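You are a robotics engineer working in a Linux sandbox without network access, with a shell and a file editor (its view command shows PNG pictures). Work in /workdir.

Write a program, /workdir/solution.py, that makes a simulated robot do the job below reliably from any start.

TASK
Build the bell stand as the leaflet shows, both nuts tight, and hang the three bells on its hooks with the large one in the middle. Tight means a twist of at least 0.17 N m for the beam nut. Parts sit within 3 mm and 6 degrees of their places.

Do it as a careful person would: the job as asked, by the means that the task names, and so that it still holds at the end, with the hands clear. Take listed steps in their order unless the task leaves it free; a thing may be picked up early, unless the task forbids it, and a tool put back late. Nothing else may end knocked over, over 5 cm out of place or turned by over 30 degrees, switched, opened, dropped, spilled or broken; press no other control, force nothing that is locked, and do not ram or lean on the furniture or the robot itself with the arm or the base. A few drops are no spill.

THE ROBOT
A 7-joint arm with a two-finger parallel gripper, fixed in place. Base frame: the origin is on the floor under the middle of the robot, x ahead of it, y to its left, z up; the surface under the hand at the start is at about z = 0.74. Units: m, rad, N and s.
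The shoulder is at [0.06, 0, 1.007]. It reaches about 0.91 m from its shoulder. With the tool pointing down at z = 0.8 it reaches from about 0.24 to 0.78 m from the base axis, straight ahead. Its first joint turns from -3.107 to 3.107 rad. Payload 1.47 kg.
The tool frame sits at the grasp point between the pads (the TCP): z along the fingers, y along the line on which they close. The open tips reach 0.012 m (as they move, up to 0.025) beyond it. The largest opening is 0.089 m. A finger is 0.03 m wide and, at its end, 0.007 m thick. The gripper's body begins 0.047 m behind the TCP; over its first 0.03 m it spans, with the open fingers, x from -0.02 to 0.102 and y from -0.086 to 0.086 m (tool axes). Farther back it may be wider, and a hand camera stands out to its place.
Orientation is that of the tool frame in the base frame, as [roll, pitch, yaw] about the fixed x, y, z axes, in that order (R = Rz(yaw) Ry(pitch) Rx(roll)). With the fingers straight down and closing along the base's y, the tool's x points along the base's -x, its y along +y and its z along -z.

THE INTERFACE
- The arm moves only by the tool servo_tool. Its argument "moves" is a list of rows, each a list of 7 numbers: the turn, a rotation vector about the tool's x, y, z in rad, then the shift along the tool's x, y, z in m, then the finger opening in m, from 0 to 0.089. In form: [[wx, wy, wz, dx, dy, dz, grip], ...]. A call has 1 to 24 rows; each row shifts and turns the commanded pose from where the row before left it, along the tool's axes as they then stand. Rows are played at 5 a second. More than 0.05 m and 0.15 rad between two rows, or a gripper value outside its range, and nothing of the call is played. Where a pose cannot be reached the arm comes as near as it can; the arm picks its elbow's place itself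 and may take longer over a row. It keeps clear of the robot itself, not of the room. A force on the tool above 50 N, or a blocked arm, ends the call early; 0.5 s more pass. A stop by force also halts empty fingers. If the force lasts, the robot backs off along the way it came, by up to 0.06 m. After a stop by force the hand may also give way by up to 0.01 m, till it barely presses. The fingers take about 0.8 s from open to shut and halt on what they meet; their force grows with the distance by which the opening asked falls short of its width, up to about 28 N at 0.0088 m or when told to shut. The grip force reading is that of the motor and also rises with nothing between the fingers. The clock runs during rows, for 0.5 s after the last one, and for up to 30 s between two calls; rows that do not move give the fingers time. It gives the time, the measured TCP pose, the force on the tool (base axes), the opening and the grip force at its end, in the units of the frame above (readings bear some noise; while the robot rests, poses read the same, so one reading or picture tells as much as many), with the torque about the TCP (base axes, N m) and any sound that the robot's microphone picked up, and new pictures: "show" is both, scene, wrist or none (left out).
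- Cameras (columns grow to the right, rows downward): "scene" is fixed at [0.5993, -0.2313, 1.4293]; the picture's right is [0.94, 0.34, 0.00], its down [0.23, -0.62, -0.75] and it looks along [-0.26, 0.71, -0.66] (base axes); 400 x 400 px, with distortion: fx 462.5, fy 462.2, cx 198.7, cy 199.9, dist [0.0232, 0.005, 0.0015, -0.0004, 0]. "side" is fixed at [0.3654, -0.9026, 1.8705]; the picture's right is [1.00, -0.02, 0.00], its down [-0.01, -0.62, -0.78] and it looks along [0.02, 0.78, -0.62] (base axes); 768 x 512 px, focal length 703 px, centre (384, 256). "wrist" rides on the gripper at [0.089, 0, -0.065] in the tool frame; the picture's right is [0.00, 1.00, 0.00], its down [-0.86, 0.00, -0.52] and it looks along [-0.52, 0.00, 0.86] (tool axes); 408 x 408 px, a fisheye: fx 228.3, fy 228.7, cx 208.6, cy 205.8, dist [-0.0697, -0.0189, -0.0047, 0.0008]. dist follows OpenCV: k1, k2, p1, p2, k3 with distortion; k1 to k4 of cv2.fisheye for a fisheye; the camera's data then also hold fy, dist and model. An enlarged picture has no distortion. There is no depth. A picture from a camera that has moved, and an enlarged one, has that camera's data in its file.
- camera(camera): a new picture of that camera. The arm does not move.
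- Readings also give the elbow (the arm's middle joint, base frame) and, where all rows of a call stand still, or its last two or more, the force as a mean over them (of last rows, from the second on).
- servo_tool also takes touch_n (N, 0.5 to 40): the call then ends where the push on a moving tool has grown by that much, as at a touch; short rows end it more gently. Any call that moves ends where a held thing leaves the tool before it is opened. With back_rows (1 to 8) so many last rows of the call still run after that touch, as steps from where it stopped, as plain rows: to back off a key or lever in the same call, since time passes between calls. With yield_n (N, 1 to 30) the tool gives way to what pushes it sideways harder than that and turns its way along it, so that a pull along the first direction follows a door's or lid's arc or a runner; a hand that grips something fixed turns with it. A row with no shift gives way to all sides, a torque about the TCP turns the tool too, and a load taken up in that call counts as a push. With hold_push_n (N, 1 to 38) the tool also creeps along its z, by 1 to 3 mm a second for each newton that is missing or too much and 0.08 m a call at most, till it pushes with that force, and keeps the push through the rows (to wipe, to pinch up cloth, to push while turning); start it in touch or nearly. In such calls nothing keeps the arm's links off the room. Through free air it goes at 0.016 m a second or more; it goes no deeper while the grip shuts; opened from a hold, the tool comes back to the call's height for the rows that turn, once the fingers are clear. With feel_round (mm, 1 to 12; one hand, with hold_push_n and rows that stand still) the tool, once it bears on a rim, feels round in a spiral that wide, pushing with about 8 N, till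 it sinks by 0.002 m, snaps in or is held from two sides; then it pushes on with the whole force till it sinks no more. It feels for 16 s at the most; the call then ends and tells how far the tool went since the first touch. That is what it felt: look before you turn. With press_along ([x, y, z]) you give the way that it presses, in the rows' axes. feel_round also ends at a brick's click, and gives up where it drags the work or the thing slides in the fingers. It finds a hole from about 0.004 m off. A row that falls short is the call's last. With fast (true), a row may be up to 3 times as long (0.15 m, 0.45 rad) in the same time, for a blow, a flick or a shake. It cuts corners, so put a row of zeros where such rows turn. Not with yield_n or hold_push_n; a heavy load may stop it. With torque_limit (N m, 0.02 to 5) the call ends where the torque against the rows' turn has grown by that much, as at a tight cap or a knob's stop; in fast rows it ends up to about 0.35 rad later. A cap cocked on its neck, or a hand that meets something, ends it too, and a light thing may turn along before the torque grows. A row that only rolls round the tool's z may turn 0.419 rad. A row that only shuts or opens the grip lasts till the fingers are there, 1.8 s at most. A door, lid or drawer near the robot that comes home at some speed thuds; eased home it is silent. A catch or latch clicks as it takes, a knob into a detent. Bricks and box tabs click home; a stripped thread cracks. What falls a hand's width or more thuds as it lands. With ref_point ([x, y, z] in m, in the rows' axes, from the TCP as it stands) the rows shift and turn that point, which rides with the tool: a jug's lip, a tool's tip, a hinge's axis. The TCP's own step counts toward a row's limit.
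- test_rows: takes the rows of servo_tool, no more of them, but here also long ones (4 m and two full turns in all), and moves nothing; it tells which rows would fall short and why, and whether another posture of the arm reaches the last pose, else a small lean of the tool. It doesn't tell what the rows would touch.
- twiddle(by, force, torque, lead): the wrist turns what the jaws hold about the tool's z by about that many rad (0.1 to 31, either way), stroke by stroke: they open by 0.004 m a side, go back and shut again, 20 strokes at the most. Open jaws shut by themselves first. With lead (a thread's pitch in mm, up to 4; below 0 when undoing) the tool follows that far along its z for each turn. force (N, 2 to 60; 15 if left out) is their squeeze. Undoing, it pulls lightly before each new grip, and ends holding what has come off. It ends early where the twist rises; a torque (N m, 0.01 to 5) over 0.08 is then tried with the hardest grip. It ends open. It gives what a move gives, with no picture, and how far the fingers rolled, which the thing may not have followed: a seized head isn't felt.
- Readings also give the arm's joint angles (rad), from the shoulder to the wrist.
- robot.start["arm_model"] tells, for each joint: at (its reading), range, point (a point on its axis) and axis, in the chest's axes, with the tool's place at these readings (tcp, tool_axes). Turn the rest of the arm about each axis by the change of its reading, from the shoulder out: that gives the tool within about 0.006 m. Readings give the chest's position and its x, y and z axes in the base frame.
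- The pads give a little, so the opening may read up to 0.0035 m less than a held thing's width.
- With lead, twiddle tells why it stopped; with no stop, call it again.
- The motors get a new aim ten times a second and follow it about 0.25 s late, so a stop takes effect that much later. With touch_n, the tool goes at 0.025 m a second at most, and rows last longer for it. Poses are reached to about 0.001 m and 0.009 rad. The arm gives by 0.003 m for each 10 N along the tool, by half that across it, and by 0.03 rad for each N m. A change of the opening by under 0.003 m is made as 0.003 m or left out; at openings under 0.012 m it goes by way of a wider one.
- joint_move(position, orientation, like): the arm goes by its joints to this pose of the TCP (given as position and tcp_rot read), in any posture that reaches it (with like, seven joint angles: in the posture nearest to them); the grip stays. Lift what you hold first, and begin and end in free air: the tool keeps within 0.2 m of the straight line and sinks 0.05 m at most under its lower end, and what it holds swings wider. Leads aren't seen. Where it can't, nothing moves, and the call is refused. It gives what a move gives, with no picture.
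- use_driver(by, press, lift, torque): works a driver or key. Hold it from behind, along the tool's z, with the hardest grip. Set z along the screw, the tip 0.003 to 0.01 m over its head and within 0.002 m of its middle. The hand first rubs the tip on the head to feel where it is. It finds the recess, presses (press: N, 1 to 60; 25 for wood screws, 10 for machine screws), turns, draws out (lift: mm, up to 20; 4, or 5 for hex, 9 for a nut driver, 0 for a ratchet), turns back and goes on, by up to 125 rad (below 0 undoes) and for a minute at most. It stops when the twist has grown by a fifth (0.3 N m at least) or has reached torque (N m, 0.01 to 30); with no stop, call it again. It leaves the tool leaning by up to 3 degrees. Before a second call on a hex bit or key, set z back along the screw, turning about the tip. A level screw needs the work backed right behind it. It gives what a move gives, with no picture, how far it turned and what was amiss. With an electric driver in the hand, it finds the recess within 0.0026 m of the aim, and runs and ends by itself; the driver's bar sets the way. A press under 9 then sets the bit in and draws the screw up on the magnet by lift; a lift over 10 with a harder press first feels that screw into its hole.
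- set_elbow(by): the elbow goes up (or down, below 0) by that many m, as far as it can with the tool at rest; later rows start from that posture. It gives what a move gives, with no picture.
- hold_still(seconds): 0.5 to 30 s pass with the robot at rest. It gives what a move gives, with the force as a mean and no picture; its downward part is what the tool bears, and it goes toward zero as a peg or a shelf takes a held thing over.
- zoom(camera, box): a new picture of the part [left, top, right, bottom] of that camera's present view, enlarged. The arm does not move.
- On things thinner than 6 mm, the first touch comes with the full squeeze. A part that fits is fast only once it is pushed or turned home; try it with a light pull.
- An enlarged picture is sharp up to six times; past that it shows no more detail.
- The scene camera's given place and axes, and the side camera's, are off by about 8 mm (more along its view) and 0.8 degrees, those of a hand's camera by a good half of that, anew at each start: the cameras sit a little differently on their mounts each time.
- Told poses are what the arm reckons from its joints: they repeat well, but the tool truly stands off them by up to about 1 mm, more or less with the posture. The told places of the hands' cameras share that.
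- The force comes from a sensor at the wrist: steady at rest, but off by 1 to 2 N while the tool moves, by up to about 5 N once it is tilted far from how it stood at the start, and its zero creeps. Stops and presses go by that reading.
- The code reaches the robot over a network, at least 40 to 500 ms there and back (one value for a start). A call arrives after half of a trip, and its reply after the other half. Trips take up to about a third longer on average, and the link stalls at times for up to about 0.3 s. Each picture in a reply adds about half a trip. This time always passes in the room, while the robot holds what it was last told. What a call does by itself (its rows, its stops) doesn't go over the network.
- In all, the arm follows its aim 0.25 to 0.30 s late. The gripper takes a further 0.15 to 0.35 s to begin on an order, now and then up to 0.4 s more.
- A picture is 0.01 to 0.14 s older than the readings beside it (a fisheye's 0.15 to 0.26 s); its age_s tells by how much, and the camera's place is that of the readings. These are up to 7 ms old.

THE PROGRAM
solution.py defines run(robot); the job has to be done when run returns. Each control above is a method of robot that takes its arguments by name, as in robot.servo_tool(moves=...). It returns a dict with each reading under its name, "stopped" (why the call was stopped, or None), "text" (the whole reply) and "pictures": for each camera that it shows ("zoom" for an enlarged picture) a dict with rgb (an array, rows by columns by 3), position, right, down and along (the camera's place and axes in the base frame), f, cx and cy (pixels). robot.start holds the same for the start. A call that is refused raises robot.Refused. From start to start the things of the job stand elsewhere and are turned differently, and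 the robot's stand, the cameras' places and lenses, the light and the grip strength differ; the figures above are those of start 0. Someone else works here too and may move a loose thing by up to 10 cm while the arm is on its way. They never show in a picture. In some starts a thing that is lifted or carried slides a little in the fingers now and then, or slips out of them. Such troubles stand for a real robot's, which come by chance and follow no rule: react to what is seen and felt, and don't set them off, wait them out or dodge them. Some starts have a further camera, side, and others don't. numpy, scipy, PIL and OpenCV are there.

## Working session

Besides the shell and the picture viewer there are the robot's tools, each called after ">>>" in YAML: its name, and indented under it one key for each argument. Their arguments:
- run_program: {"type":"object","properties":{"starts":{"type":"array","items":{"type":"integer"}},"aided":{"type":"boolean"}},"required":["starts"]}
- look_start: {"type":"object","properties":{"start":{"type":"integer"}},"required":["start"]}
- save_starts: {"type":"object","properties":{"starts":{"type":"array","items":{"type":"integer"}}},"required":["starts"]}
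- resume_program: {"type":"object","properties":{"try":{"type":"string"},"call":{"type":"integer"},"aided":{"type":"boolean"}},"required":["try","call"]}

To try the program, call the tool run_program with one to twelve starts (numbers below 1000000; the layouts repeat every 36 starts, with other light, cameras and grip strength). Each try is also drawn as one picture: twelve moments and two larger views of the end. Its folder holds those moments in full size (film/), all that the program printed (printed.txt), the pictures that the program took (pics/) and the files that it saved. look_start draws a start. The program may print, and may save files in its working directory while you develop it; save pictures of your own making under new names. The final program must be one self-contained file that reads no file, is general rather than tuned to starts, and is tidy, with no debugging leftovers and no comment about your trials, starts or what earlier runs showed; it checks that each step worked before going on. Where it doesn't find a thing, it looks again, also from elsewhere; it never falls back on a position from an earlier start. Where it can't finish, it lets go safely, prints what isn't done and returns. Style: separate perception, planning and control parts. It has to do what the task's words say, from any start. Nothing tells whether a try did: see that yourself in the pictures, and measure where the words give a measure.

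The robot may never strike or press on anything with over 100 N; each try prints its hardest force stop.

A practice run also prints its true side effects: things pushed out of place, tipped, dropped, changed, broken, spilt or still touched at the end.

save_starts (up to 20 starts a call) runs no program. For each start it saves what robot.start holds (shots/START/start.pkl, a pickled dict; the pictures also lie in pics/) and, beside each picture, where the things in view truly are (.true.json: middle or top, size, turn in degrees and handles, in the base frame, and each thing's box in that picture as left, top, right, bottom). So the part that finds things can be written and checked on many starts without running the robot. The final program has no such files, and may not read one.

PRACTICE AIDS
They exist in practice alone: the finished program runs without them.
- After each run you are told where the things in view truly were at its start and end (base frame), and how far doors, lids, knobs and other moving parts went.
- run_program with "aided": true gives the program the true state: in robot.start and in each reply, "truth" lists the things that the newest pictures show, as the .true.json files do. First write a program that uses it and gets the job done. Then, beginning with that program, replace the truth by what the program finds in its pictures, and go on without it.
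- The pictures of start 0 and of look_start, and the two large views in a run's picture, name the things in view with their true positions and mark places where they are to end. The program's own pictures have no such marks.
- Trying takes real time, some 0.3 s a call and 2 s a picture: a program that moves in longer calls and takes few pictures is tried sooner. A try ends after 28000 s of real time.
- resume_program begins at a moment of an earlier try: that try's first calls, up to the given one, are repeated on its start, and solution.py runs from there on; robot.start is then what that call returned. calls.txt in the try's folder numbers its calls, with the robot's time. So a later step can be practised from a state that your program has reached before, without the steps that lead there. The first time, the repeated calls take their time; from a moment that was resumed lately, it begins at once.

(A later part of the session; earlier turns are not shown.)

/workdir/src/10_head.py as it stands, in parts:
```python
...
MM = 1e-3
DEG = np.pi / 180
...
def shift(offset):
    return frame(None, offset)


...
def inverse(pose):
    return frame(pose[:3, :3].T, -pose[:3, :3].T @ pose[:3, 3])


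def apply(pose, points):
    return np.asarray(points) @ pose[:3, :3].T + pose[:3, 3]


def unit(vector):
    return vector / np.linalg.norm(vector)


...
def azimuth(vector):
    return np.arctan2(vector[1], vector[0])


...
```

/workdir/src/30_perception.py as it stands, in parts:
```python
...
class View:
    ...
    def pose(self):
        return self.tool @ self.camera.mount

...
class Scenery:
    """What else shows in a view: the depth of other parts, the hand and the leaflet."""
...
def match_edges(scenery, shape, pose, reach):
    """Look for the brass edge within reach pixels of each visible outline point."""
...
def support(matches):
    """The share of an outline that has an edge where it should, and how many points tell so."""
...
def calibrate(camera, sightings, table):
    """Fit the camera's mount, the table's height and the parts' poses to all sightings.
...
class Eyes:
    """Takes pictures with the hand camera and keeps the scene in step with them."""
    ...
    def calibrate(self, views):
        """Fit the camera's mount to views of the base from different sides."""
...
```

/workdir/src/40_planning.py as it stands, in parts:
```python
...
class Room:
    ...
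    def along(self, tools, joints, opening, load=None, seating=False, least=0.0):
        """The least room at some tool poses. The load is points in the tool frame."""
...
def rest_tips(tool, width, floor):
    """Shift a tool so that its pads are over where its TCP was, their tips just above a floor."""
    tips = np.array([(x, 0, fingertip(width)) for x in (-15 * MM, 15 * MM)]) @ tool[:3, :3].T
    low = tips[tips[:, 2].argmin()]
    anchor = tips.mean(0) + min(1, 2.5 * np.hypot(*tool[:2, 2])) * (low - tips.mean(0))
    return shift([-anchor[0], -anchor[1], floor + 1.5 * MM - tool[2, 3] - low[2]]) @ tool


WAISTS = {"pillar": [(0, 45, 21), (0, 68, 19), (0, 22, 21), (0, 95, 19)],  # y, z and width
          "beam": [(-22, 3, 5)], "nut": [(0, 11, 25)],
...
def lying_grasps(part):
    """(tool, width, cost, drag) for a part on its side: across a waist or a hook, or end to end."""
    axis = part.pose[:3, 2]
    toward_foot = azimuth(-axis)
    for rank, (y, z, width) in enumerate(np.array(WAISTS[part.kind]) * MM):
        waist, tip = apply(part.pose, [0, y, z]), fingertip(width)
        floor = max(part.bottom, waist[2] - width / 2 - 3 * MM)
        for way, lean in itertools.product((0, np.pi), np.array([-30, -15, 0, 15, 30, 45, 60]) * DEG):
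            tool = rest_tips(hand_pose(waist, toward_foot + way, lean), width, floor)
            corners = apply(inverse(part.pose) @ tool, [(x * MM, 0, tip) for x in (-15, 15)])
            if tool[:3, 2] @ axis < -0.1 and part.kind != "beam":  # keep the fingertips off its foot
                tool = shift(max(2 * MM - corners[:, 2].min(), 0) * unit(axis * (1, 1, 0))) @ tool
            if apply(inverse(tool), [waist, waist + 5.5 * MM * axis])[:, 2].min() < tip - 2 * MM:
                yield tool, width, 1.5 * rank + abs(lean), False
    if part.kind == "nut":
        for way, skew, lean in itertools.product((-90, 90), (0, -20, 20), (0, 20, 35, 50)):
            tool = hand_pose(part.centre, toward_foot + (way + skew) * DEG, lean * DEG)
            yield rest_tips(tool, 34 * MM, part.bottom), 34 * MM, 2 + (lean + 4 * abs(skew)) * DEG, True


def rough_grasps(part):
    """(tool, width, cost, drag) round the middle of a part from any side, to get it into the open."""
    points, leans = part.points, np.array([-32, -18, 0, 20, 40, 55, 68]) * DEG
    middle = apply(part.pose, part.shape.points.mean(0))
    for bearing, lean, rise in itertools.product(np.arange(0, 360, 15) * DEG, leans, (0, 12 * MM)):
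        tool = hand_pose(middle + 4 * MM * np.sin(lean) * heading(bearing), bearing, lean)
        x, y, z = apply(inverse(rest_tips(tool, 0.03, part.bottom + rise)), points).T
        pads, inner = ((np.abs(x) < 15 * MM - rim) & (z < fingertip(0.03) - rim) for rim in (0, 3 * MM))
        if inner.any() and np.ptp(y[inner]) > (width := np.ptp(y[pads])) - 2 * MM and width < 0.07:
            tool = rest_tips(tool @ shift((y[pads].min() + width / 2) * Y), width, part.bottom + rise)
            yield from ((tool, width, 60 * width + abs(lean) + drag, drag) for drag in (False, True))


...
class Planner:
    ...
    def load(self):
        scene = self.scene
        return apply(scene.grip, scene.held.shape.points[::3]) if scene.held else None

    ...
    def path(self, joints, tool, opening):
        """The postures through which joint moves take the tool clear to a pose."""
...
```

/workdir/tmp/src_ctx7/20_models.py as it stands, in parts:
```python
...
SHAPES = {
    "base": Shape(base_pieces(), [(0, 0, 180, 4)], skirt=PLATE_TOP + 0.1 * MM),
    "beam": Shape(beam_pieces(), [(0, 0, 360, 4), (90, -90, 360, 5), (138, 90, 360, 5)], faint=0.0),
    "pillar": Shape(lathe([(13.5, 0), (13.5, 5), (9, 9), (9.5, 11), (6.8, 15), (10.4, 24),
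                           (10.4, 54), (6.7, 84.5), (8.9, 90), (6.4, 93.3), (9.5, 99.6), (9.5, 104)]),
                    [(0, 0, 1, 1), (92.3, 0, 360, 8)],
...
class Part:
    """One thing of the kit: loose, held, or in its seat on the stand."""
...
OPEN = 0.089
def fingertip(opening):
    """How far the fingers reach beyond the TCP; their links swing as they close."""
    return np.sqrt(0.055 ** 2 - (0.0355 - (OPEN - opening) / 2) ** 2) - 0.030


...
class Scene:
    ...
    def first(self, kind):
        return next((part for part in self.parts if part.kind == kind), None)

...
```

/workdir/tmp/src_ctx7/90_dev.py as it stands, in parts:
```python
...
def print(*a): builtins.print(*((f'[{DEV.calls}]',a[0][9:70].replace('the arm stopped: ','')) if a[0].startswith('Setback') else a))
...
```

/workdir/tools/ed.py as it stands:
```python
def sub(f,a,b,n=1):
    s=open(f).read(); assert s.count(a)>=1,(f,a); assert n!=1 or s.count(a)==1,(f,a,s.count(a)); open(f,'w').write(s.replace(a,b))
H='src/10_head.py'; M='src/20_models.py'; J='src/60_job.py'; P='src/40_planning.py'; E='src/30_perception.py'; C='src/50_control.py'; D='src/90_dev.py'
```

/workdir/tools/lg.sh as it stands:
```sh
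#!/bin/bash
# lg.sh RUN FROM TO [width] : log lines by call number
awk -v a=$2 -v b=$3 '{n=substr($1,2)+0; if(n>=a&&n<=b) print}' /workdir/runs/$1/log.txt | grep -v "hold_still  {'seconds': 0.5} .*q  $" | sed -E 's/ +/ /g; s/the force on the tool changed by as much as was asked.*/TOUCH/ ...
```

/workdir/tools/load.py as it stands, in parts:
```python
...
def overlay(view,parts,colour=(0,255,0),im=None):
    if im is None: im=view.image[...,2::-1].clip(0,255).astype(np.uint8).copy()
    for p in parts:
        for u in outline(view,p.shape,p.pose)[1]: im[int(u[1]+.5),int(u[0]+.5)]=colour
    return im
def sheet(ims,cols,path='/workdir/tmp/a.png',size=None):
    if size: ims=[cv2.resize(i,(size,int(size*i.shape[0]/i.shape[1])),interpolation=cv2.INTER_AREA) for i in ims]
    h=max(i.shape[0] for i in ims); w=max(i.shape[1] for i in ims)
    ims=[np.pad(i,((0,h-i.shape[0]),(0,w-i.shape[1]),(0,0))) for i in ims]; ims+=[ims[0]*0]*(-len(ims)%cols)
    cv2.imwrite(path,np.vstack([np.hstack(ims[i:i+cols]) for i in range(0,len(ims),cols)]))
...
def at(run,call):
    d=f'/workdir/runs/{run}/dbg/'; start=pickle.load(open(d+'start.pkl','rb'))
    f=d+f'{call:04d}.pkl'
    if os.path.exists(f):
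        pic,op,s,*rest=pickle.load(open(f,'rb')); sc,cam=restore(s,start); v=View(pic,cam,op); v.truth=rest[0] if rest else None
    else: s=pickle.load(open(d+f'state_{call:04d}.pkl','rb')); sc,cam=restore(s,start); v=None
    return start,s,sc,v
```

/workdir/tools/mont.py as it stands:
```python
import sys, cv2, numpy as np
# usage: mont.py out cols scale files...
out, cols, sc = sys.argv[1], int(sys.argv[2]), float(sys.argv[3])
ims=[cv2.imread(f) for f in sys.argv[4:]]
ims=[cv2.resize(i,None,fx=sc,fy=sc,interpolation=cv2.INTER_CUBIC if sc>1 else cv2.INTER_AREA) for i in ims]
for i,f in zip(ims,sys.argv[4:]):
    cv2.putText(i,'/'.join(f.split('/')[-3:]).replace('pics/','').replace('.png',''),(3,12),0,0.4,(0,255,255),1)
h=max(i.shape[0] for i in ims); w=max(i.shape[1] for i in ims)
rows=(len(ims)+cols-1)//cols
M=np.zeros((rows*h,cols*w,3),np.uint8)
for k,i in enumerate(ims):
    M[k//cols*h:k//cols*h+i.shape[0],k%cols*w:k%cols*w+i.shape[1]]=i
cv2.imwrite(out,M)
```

```bash
cd /workdir && python3 - <<'E'
exec(open('tools/ed.py').read())
sub(P,'''            if apply(inverse(tool), [waist, waist + 5.5 * MM * axis])[:, 2].min() < tip - 2 * MM:
                yield tool, width, 1.5 * rank + abs(lean), False
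''','''            for along in np.outer([0, 3, 6, 9], MM * unit(axis * (1, 1, 0))):  # and off its flare
                moved = shift(along) @ tool
                if (apply(inverse(moved), [waist, waist + 5.5 * MM * axis])[:, 2].min() < tip - 2 * MM
                        and np.ptp(between_pads(points, moved, width, -1 * MM)) < width + 4 * MM):
                    yield moved, width + 2 * MM * along.any(), 1.5 * rank + abs(lean), False
                    break
''')
sub(P,'''    axis = part.pose[:3, 2]
    toward_foot''','''    axis, points = part.pose[:3, 2], part.points
    toward_foot''')
sub(P,'''WAISTS = {''','''def between_pads(points, tool, width, rim=0.0):
    """The tool's y of those points that the pads would close on, leaving out a rim of the pads."""
    x, y, z = apply(inverse(tool), points).T
    return y[(np.abs(x) < 15 * MM - rim) & (z < fingertip(width) - rim)]


WAISTS = {''')
sub(P,'''        x, y, z = apply(inverse(rest_tips(tool, 0.03, part.bottom + rise)), points).T
        pads, inner = ((np.abs(x) < 15 * MM - rim) & (z < fingertip(0.03) - rim) for rim in (0, 3 * MM))
        if inner.any() and np.ptp(y[inner]) > (width := np.ptp(y[pads])) - 2 * MM and width < 0.07:
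            tool = rest_tips(tool @ shift((y[pads].min() + width / 2) * Y), width, part.bottom + rise)''','''        lowered = rest_tips(tool, 0.03, part.bottom + rise)
        whole, inner = (between_pads(points, lowered, 0.03, rim) for rim in (0, 3 * MM))
        if len(inner) and np.ptp(inner) > (width := np.ptp(whole)) - 2 * MM and width < 0.07:
            tool = rest_tips(tool @ shift((whole.min() + width / 2) * Y), width, part.bottom + rise)''')
E
cat > tmp/t1.py <<'E'
exec(open('/workdir/tools/load.py').read())
for kind in ('small bell','large bell','pillar','nut','beam'):
    sh=SHAPES[kind]; seen=set()
    for rest in sh.rests:
        p=Part(kind,shift([.5,0,.74])@rest); key=(round(p.tip/DEG),round(p.pose[2,0],1))
        if p.upright or key in seen: continue
        seen.add(key); g=[x for x in lying_grasps(p) if not x[3]]
        print(kind,key,len(g),[(round(np.degrees(np.arctan2(t[2,0],-t[2,2]))),round(w*1e3),round(np.ptp(between_pads(p.points,t,w))*1e3)) for t,w,c,d in g][:14])
E
python3 tmp/t1.py | cut -c1-260
f(){ echo "== $1"; tools/lg.sh $1 $2 $3 200 | grep -E "PLAN|fit|raise|identify|gone \[\(" ; }; f 024_start20 190 206; f 024_start22 350 366;  f 024_start23 108 123; f 024_start25 84 98
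```

```text
small bell (106, np.float64(-0.0)) 12 [(-30, 31, 28), (-15, 31, 30), (0, 31, 31), (15, 31, 32), (30, 31, 32), (45, 31, 30), (60, 31, 30), (-30, 31, 32), (-15, 31, 32), (0, 31, 31), (15, 31, 30), (30, 31, 28)]
small bell (105, np.float64(-0.7)) 10 [(-30, 31, 29), (-15, 31, 31), (0, 31, 31), (30, 31, 31), (45, 31, 31), (60, 31, 31), (-30, 31, 31), (0, 31, 31), (15, 31, 31), (30, 31, 29)]
small bell (100, np.float64(-1.0)) 12 [(-30, 31, 30), (-15, 31, 30), (0, 31, 31), (15, 31, 32), (30, 31, 32), (45, 31, 32), (60, 31, 31), (-30, 31, 32), (-15, 31, 32), (0, 31, 31), (15, 31, 30), (30, 31, 30)]
large bell (106, np.float64(-0.0)) 12 [(-30, 40, 39), (-15, 40, 41), (0, 40, 41), (15, 40, 42), (30, 40, 41), (45, 40, 42), (60, 40, 41), (-30, 40, 41), (-15, 40, 42), (0, 40, 41), (15, 40, 41), (30, 40, 39)]
large bell (105, np.float64(-0.7)) 12 [(-30, 40, 39), (-15, 40, 41), (0, 40, 41), (15, 40, 42), (30, 40, 42), (45, 40, 42), (60, 40, 41), (-30, 40, 42), (-15, 40, 42), (0, 40, 41), (15, 40, 41), (30, 40, 39)]
large bell (100, np.float64(-1.0)) 12 [(-30, 40, 39), (-15, 40, 41), (0, 40, 42), (15, 40, 42), (30, 40, 42), (45, 40, 42), (60, 38, 42), (-30, 40, 42), (-15, 40, 42), (0, 40, 42), (15, 40, 41), (30, 40, 39)]
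pillar (92, np.float64(-1.0)) 56 [(-30, 21, 21), (-15, 21, 21), (0, 21, 21), (15, 21, 21), (30, 21, 21), (45, 21, 21), (60, 21, 21), (-30, 21, 21), (-15, 21, 21), (0, 21, 21), (15, 21, 21), (30, 21, 21), (45, 21, 21), (60, 21, 21)]
nut (92, np.float64(-1.0)) 14 [(-30, 25, 25), (-15, 25, 25), (0, 25, 25), (15, 25, 25), (30, 25, 25), (45, 25, 25), (60, 25, 25), (-30, 25, 25), (-15, 25, 25), (0, 25, 25), (15, 25, 25), (30, 25, 25), (45, 25, 25), (60, 25, 25)]
nut (123, np.float64(-0.8)) 12 [(-30, 25, 25), (-15, 25, 25), (0, 25, 25), (15, 25, 25), (30, 25, 25), (-30, 25, 25), (-15, 25, 25), (0, 25, 25), (15, 25, 25), (30, 25, 25), (45, 25, 25), (60, 25, 25)]
nut (57, np.float64(-0.8)) 14 [(-30, 25, 25), (-15, 25, 25), (0, 25, 25), (15, 25, 25), (30, 25, 25), (45, 25, 25), (60, 25, 25), (-30, 25, 25), (-15, 25, 25), (0, 25, 25), (15, 25, 25), (30, 25, 25), (45, 25, 25), (60, 25, 25)]
beam (90, np.float64(-0.0)) 0 []
beam (138, np.float64(-0.0)) 0 []
== 024_start20
[201 480s] fit nut [ 0.83 220.5 ] [0.83,0.82,0.83,0.83,0.83] moved [-0.4 -0.3 0.6] [-0. 0.1 -0. ] [0.4838,0.1781,0.8943] yaw -47.8 tilt 0.1 ERR [-0.2,0.1,0.3] true yaw 108.0 tilt 0
[201 480s] PLAN nut [0.311 0.26 0.752] 25 lean 0 -> [0.38 0.444 0.753] lean 0 cost 6.3 0.7s
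[205 485s] scan gone [('small bell',array([0.278,0.191,0.769]))] missing ['small bell'] 0.1s
[206 485s] fit nut [ 0.98 260. ] moved [0.2 0.5 0.6] [ 0.1 -0. 0.2] [0.3111,0.2609,0.7525] yaw 70.3 tilt 92.1 ERR [0.1,0.9,0.5] true yaw 70.0 tilt 93
== 024_start22
[358 807s] fit nut [ 0.84 314.1 ] [0.84,0.85,0.85,0.85,0.85] moved [-0.1 0.4 0.7] [-0.1 0. -0. ] [0.1824,0.392,0.8947] yaw -0.6 tilt 0.0 ERR [-0.6,1.0,0.7] true yaw 158.0 tilt 0
[358 807s] PLAN nut [0.079 0.697 0.751] 25 lean 0 -> [0.094 0.614 0.751] lean 0 cost 6.4 0.6s
[363 813s] fit nut BAD [ 0.5 257. ] [0.5,0.39,0.48] moved [ 0.8 -0.1 -0.2] [0.1 0.2 1.4] [0.0793,0.6967,0.7508] yaw 152.9 tilt 91.7 ERR [-9.7,5.7,-1.2] true yaw 62.0 tilt 90
== 024_start23
[114 196s] fit pillar [ 1. 62.8] moved [-0.1 0.4 0.1] [-0.1 -0.2 -0. ] [0.3208,0.1772,0.8156] yaw 140.0 tilt 0.2 ERR [-0.2,0.2,-0.4] true yaw -13.0 tilt 0
[114 196s] PLAN beam [0.232 0.676 0.761] 4 lean 0 -> beam lean 0 cost 1.9 0.1s
[121 206s] identify [0.2 0.719 0.76 ] None
[121 206s] scan gone [('beam',array([0.232,0.676,0.761]))] missing ['beam'] 2.1s
== 024_start25
[84 166s] identify [0.641 0.477 0.759] None
[85 166s] identify [0.449 0.544 0.759] ('pillar','[0.461,0.5264,0.7902] yaw -0.0 tilt 0.1 ERR [-1.0,0.4,-1.8] true yaw -157.0 tilt 0',array([ 0.87,229. ]))
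[85 166s] scan gone [('beam',array([0.698,0.453,0.762])),('pillar',array([0.469,0.539,0.791]))] missing ['beam'] 3.6s
```

```bash
cd /workdir && python3 - <<'E'
exec(open('tools/ed.py').read())
sub(P,'return y[(np.abs(x) < 15 * MM - rim) & (z < fingertip(width) - rim)]','return y[(np.abs(x) < 15 * MM - rim) & (np.abs(y) < OPEN / 2) & (z < fingertip(width) - rim)]')
E
python3 tmp/t1.py | tail -2 | cut -c1-200; tools/lg.sh 024_start25 30 86 200 | grep -E "PLAN|raise|identify|gone \[\(|calib"; python3 tools/mont.py tmp/m.png 3 0.85 runs/024_start20/dbg/0205_scan.jpg runs/024_start23/dbg/0121_idnone.jpg  runs/024_start25/dbg/0084_idnone.jpg
```

```text
beam (90, np.float64(-0.0)) 14 [(-30, 5, 5), (-15, 5, 5), (0, 5, 5), (15, 5, 5), (30, 5, 5), (45, 5, 5), (60, 5, 5), (-30, 5, 5), (-15, 5, 5), (0, 5, 5), (15, 5, 5), (30, 5, 5), (45, 5, 5), (60, 5, 5)
beam (138, np.float64(-0.0)) 0 []
[36 65s] calibrated True [ 4.5 -6. -10.2 -4.7 -23.2 18.4 -5.8] 0.7392172833712222 [0.5143,0.3261,0.8121] yaw 95.8 tilt 0.3 ERR [0.3,1.1,-0.9] true yaw 97.0 tilt 0 [0.95,0.9,0.81,0.92,0.87,0.84]
[40 73s] identify [0.677 0.44 0.759] ('beam','[0.6978,0.4531,0.7615] yaw 120.0 tilt 0.1 ERR [8.8,7.1,-0.5] true yaw 121.0 tilt 0',array([ 0.86,194. ]))
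[41 73s] identify [0.413 0.324 0.759] ('pillar','[0.427,0.29,0.7911] yaw -0.0 tilt 0.1 ERR [4.0,7.0,-0.9] true yaw 86.0 tilt 0',array([ 0.91,236. ]))
[42 73s] identify [ 0.603 -0.164 0.759] ('large bell','[0.6031,-0.1683,0.7743] yaw 9.3 tilt 0.3 ERR [-0.9,1.7,-0.7] true yaw 10.0 tilt 0',array([ 0.98,421.5 ]))
[43 73s] identify [0.462 0.563 0.759] ('pillar','[0.4687,0.5388,0.7915] yaw 0.0 tilt 0.0 ERR [6.7,12.8,-0.5] true yaw -157.0 tilt 0',array([ 0.96,185. ]))
[44 73s] identify [0.518 0.085 0.759] ('small bell','[0.5156,0.0884,0.769] yaw 27.7 tilt 0.5 ERR [2.6,4.4,-1.0] true yaw 29.0 tilt 0',array([ 0.88,333.6 ]))
[45 73s] identify [ 0.504 -0.097 0.759] ('small bell','[0.5012,-0.0999,0.7689] yaw 29.3 tilt 0.4 ERR [0.2,3.1,-1.1] true yaw -149.0 tilt 0',array([ 0.99,408.2 ]))
[46 73s] identify [0.601 0.145 0.759] ('nut','[0.5982,0.1511,0.7514] yaw 137.7 tilt 92.1 ERR [4.2,4.1,-0.6] true yaw 139.0 tilt 93',array([ 0.86,250. ]))
[50 93s] identify [0.442 0.14 0.759] ('nut','[0.4438,0.1409,0.7513] yaw 41.8 tilt 92.0 ERR [-1.2,3.9,-0.7] true yaw 43.0 tilt 93',array([ 0.95,218. ]))
[50 93s] PLAN pillar [0.427 0.29 0.791] 19 lean 0 -> first pillar lean 0 cost 1.1 0.2s
[55 102s] identify [0.592 0.15 0.759] ('nut','[0.5912,0.1459,0.7502] yaw 136.7 tilt 91.8 ERR [-2.8,-1.1,-1.8] true yaw 139.0 tilt 93',array([ 0.89,291. ]))
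[55 102s] scan gone [('nut',array([0.598,0.151,0.751]))] missing [] 0.5s
[80 162s] PLAN pillar [0.469 0.539 0.791] 19 lean 0 -> second pillar lean 0 cost 1.4 0.1s
[84 166s] identify [0.641 0.477 0.759] None
[85 166s] identify [0.449 0.544 0.759] ('pillar','[0.461,0.5264,0.7902] yaw -0.0 tilt 0.1 ERR [-1.0,0.4,-1.8] true yaw -157.0 tilt 0',array([ 0.87,229. ]))
[85 166s] scan gone [('beam',array([0.698,0.453,0.762])),('pillar',array([0.469,0.539,0.791]))] missing ['beam'] 3.6s
```

View /workdir/tmp/m.png

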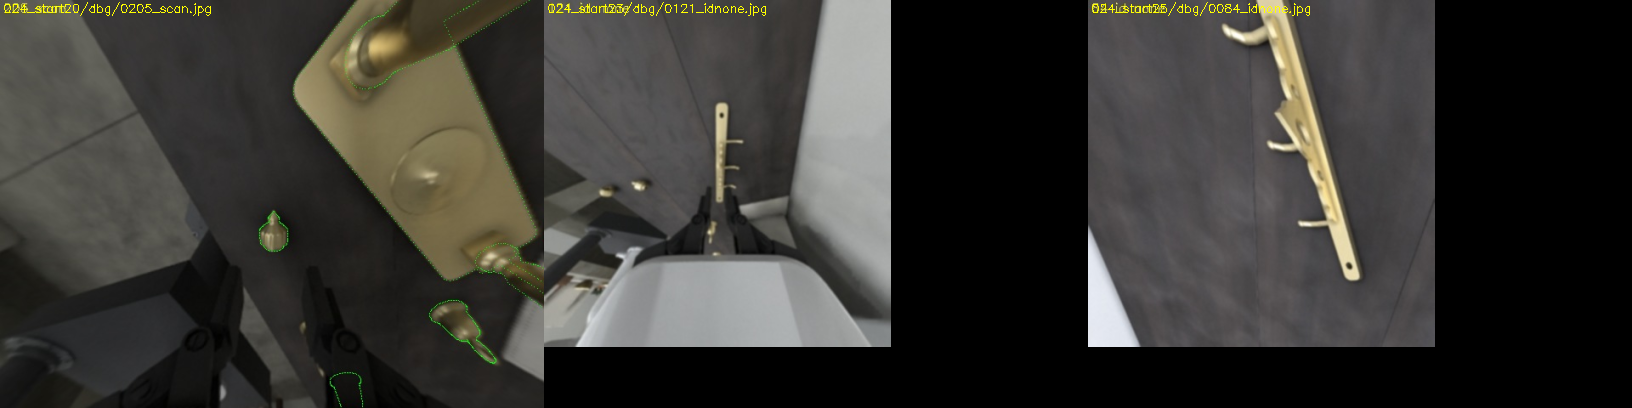

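```bash
cd /workdir && cat > tmp/t2.py <<'E'
exec(open('/workdir/tools/load.py').read())
import re
for run in sys.argv[1:]:
    d='/workdir/runs/'+run; L=open(d+'/log.txt').read().split('\n')
    c=int(re.match(r'\[(\d+)',next(l for l in L if 'calibrated' in l))[1])
    calls=[n for n in sorted(int(os.path.basename(f)[:4]) for f in glob.glob(d+'/dbg/[0-9]*.pkl')) if n<=c][-6:]
    loaded=[at(run,n) for n in calls]; start,_,sc,v0=loaded[0]; cam=v0.camera; views=[x[3] for x in loaded]
    for v in views: v.camera=cam; print('view bearing %.0f lean %.0f'%(azimuth(v.tool[:3,0])/DEG,np.degrees(np.arctan2(v.tool[2,0],-v.tool[2,2]))),v.pose[:3,3].round(2))
    eyes=Eyes.__new__(Eyes); eyes.scene,eyes.camera=sc,cam; b=sc.first('base')
    for k in range(4):
        eyes.calibrate(views); print((cam.error*1e3).round(1),round(sc.table,4),b.centre,azimuth(b.pose[:3,0])/DEG,b.tip/DEG,[np.round(support([match_edges(Scenery(v,sc,[]),b.shape,b.pose,3)])[0],2).item() for v in views])
    sheet([overlay(v,[b]) for v in views],3)
E
export OPENBLAS_NUM_THREADS=1; python3 tmp/t2.py 024_start25
```

```text
view bearing 60 lean 22 [0.51 0.32 1.1 ]
view bearing -120 lean -12 [0.42 0.16 1.05]
view bearing -60 lean 40 [0.46 0.41 1.09]
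view bearing 150 lean 5 [0.43 0.37 1.09]
view bearing -0 lean -12 [0.69 0.32 1.05]
view bearing 120 lean 40 [0.56 0.23 1.09]
[  4.7  -5.7 -12.   -3.7 -23.7  19.1] 0.7392 [0.5143 0.3261 0.8181] 95.77895733749632 0.29389935262637856 [0.96, 0.89, 0.8, 0.91, 0.87, 0.84]
[  4.7  -5.7 -12.   -3.7 -23.6  18.8] 0.7392 [0.5143 0.3261 0.8181] 95.79447985441668 0.2913072843612232 [0.97, 0.89, 0.8, 0.9, 0.87, 0.84]
[  4.7  -5.7 -12.   -3.7 -23.6  18.9] 0.7392 [0.5143 0.3261 0.8181] 95.79203888219267 0.2912766176189823 [0.96, 0.89, 0.81, 0.91, 0.87, 0.84]
[  4.7  -5.6 -12.   -3.6 -23.6  18.9] 0.7392 [0.5143 0.3261 0.8181] 95.79005783653886 0.2927947266960972 [0.97, 0.89, 0.8, 0.9, 0.87, 0.84]
```

View /workdir/tmp/a.png

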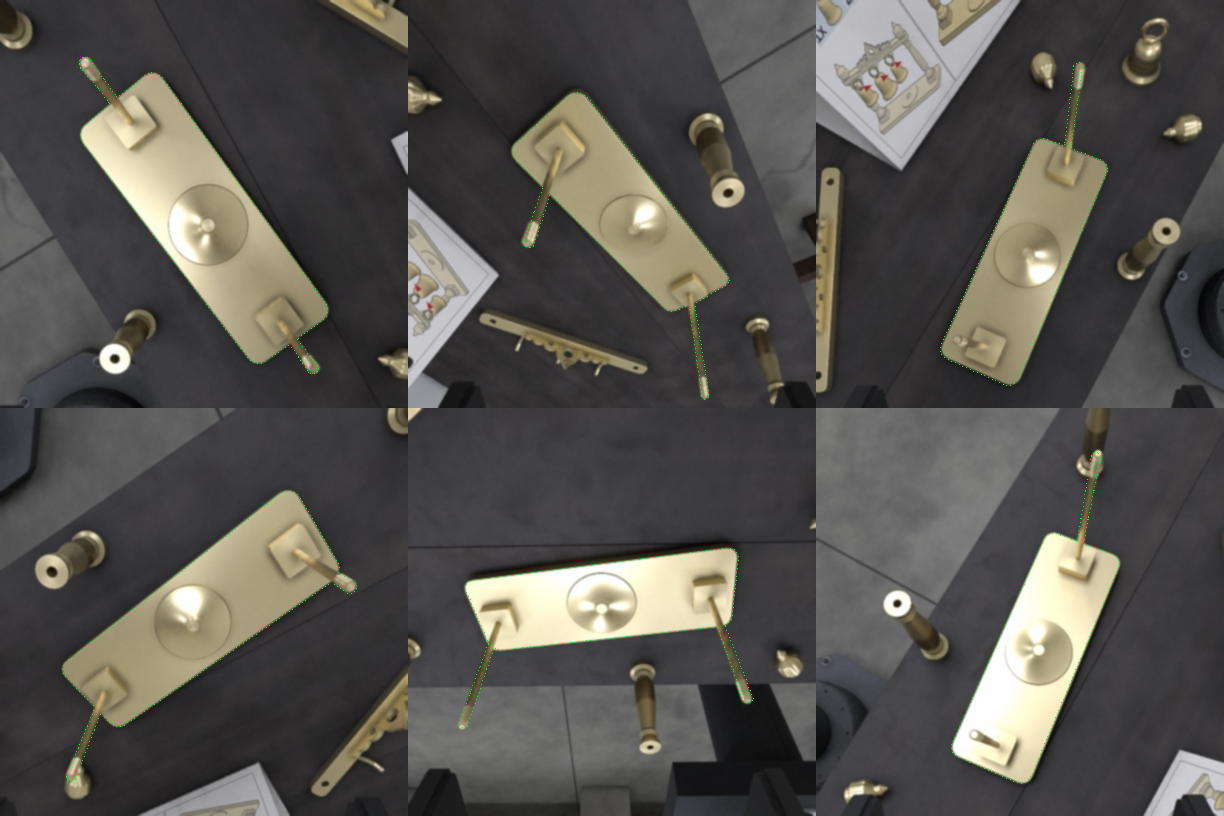

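```bash
cd /workdir; ls; wc -l src/*.py
```

```text
exp
pics
runs
shots
solution.py
src
start0
tmp
tools
   122 src/10_head.py
   373 src/20_models.py
   769 src/30_perception.py
   669 src/40_planning.py
   108 src/50_control.py
   485 src/60_job.py
   148 src/90_dev.py
  2674 total
```

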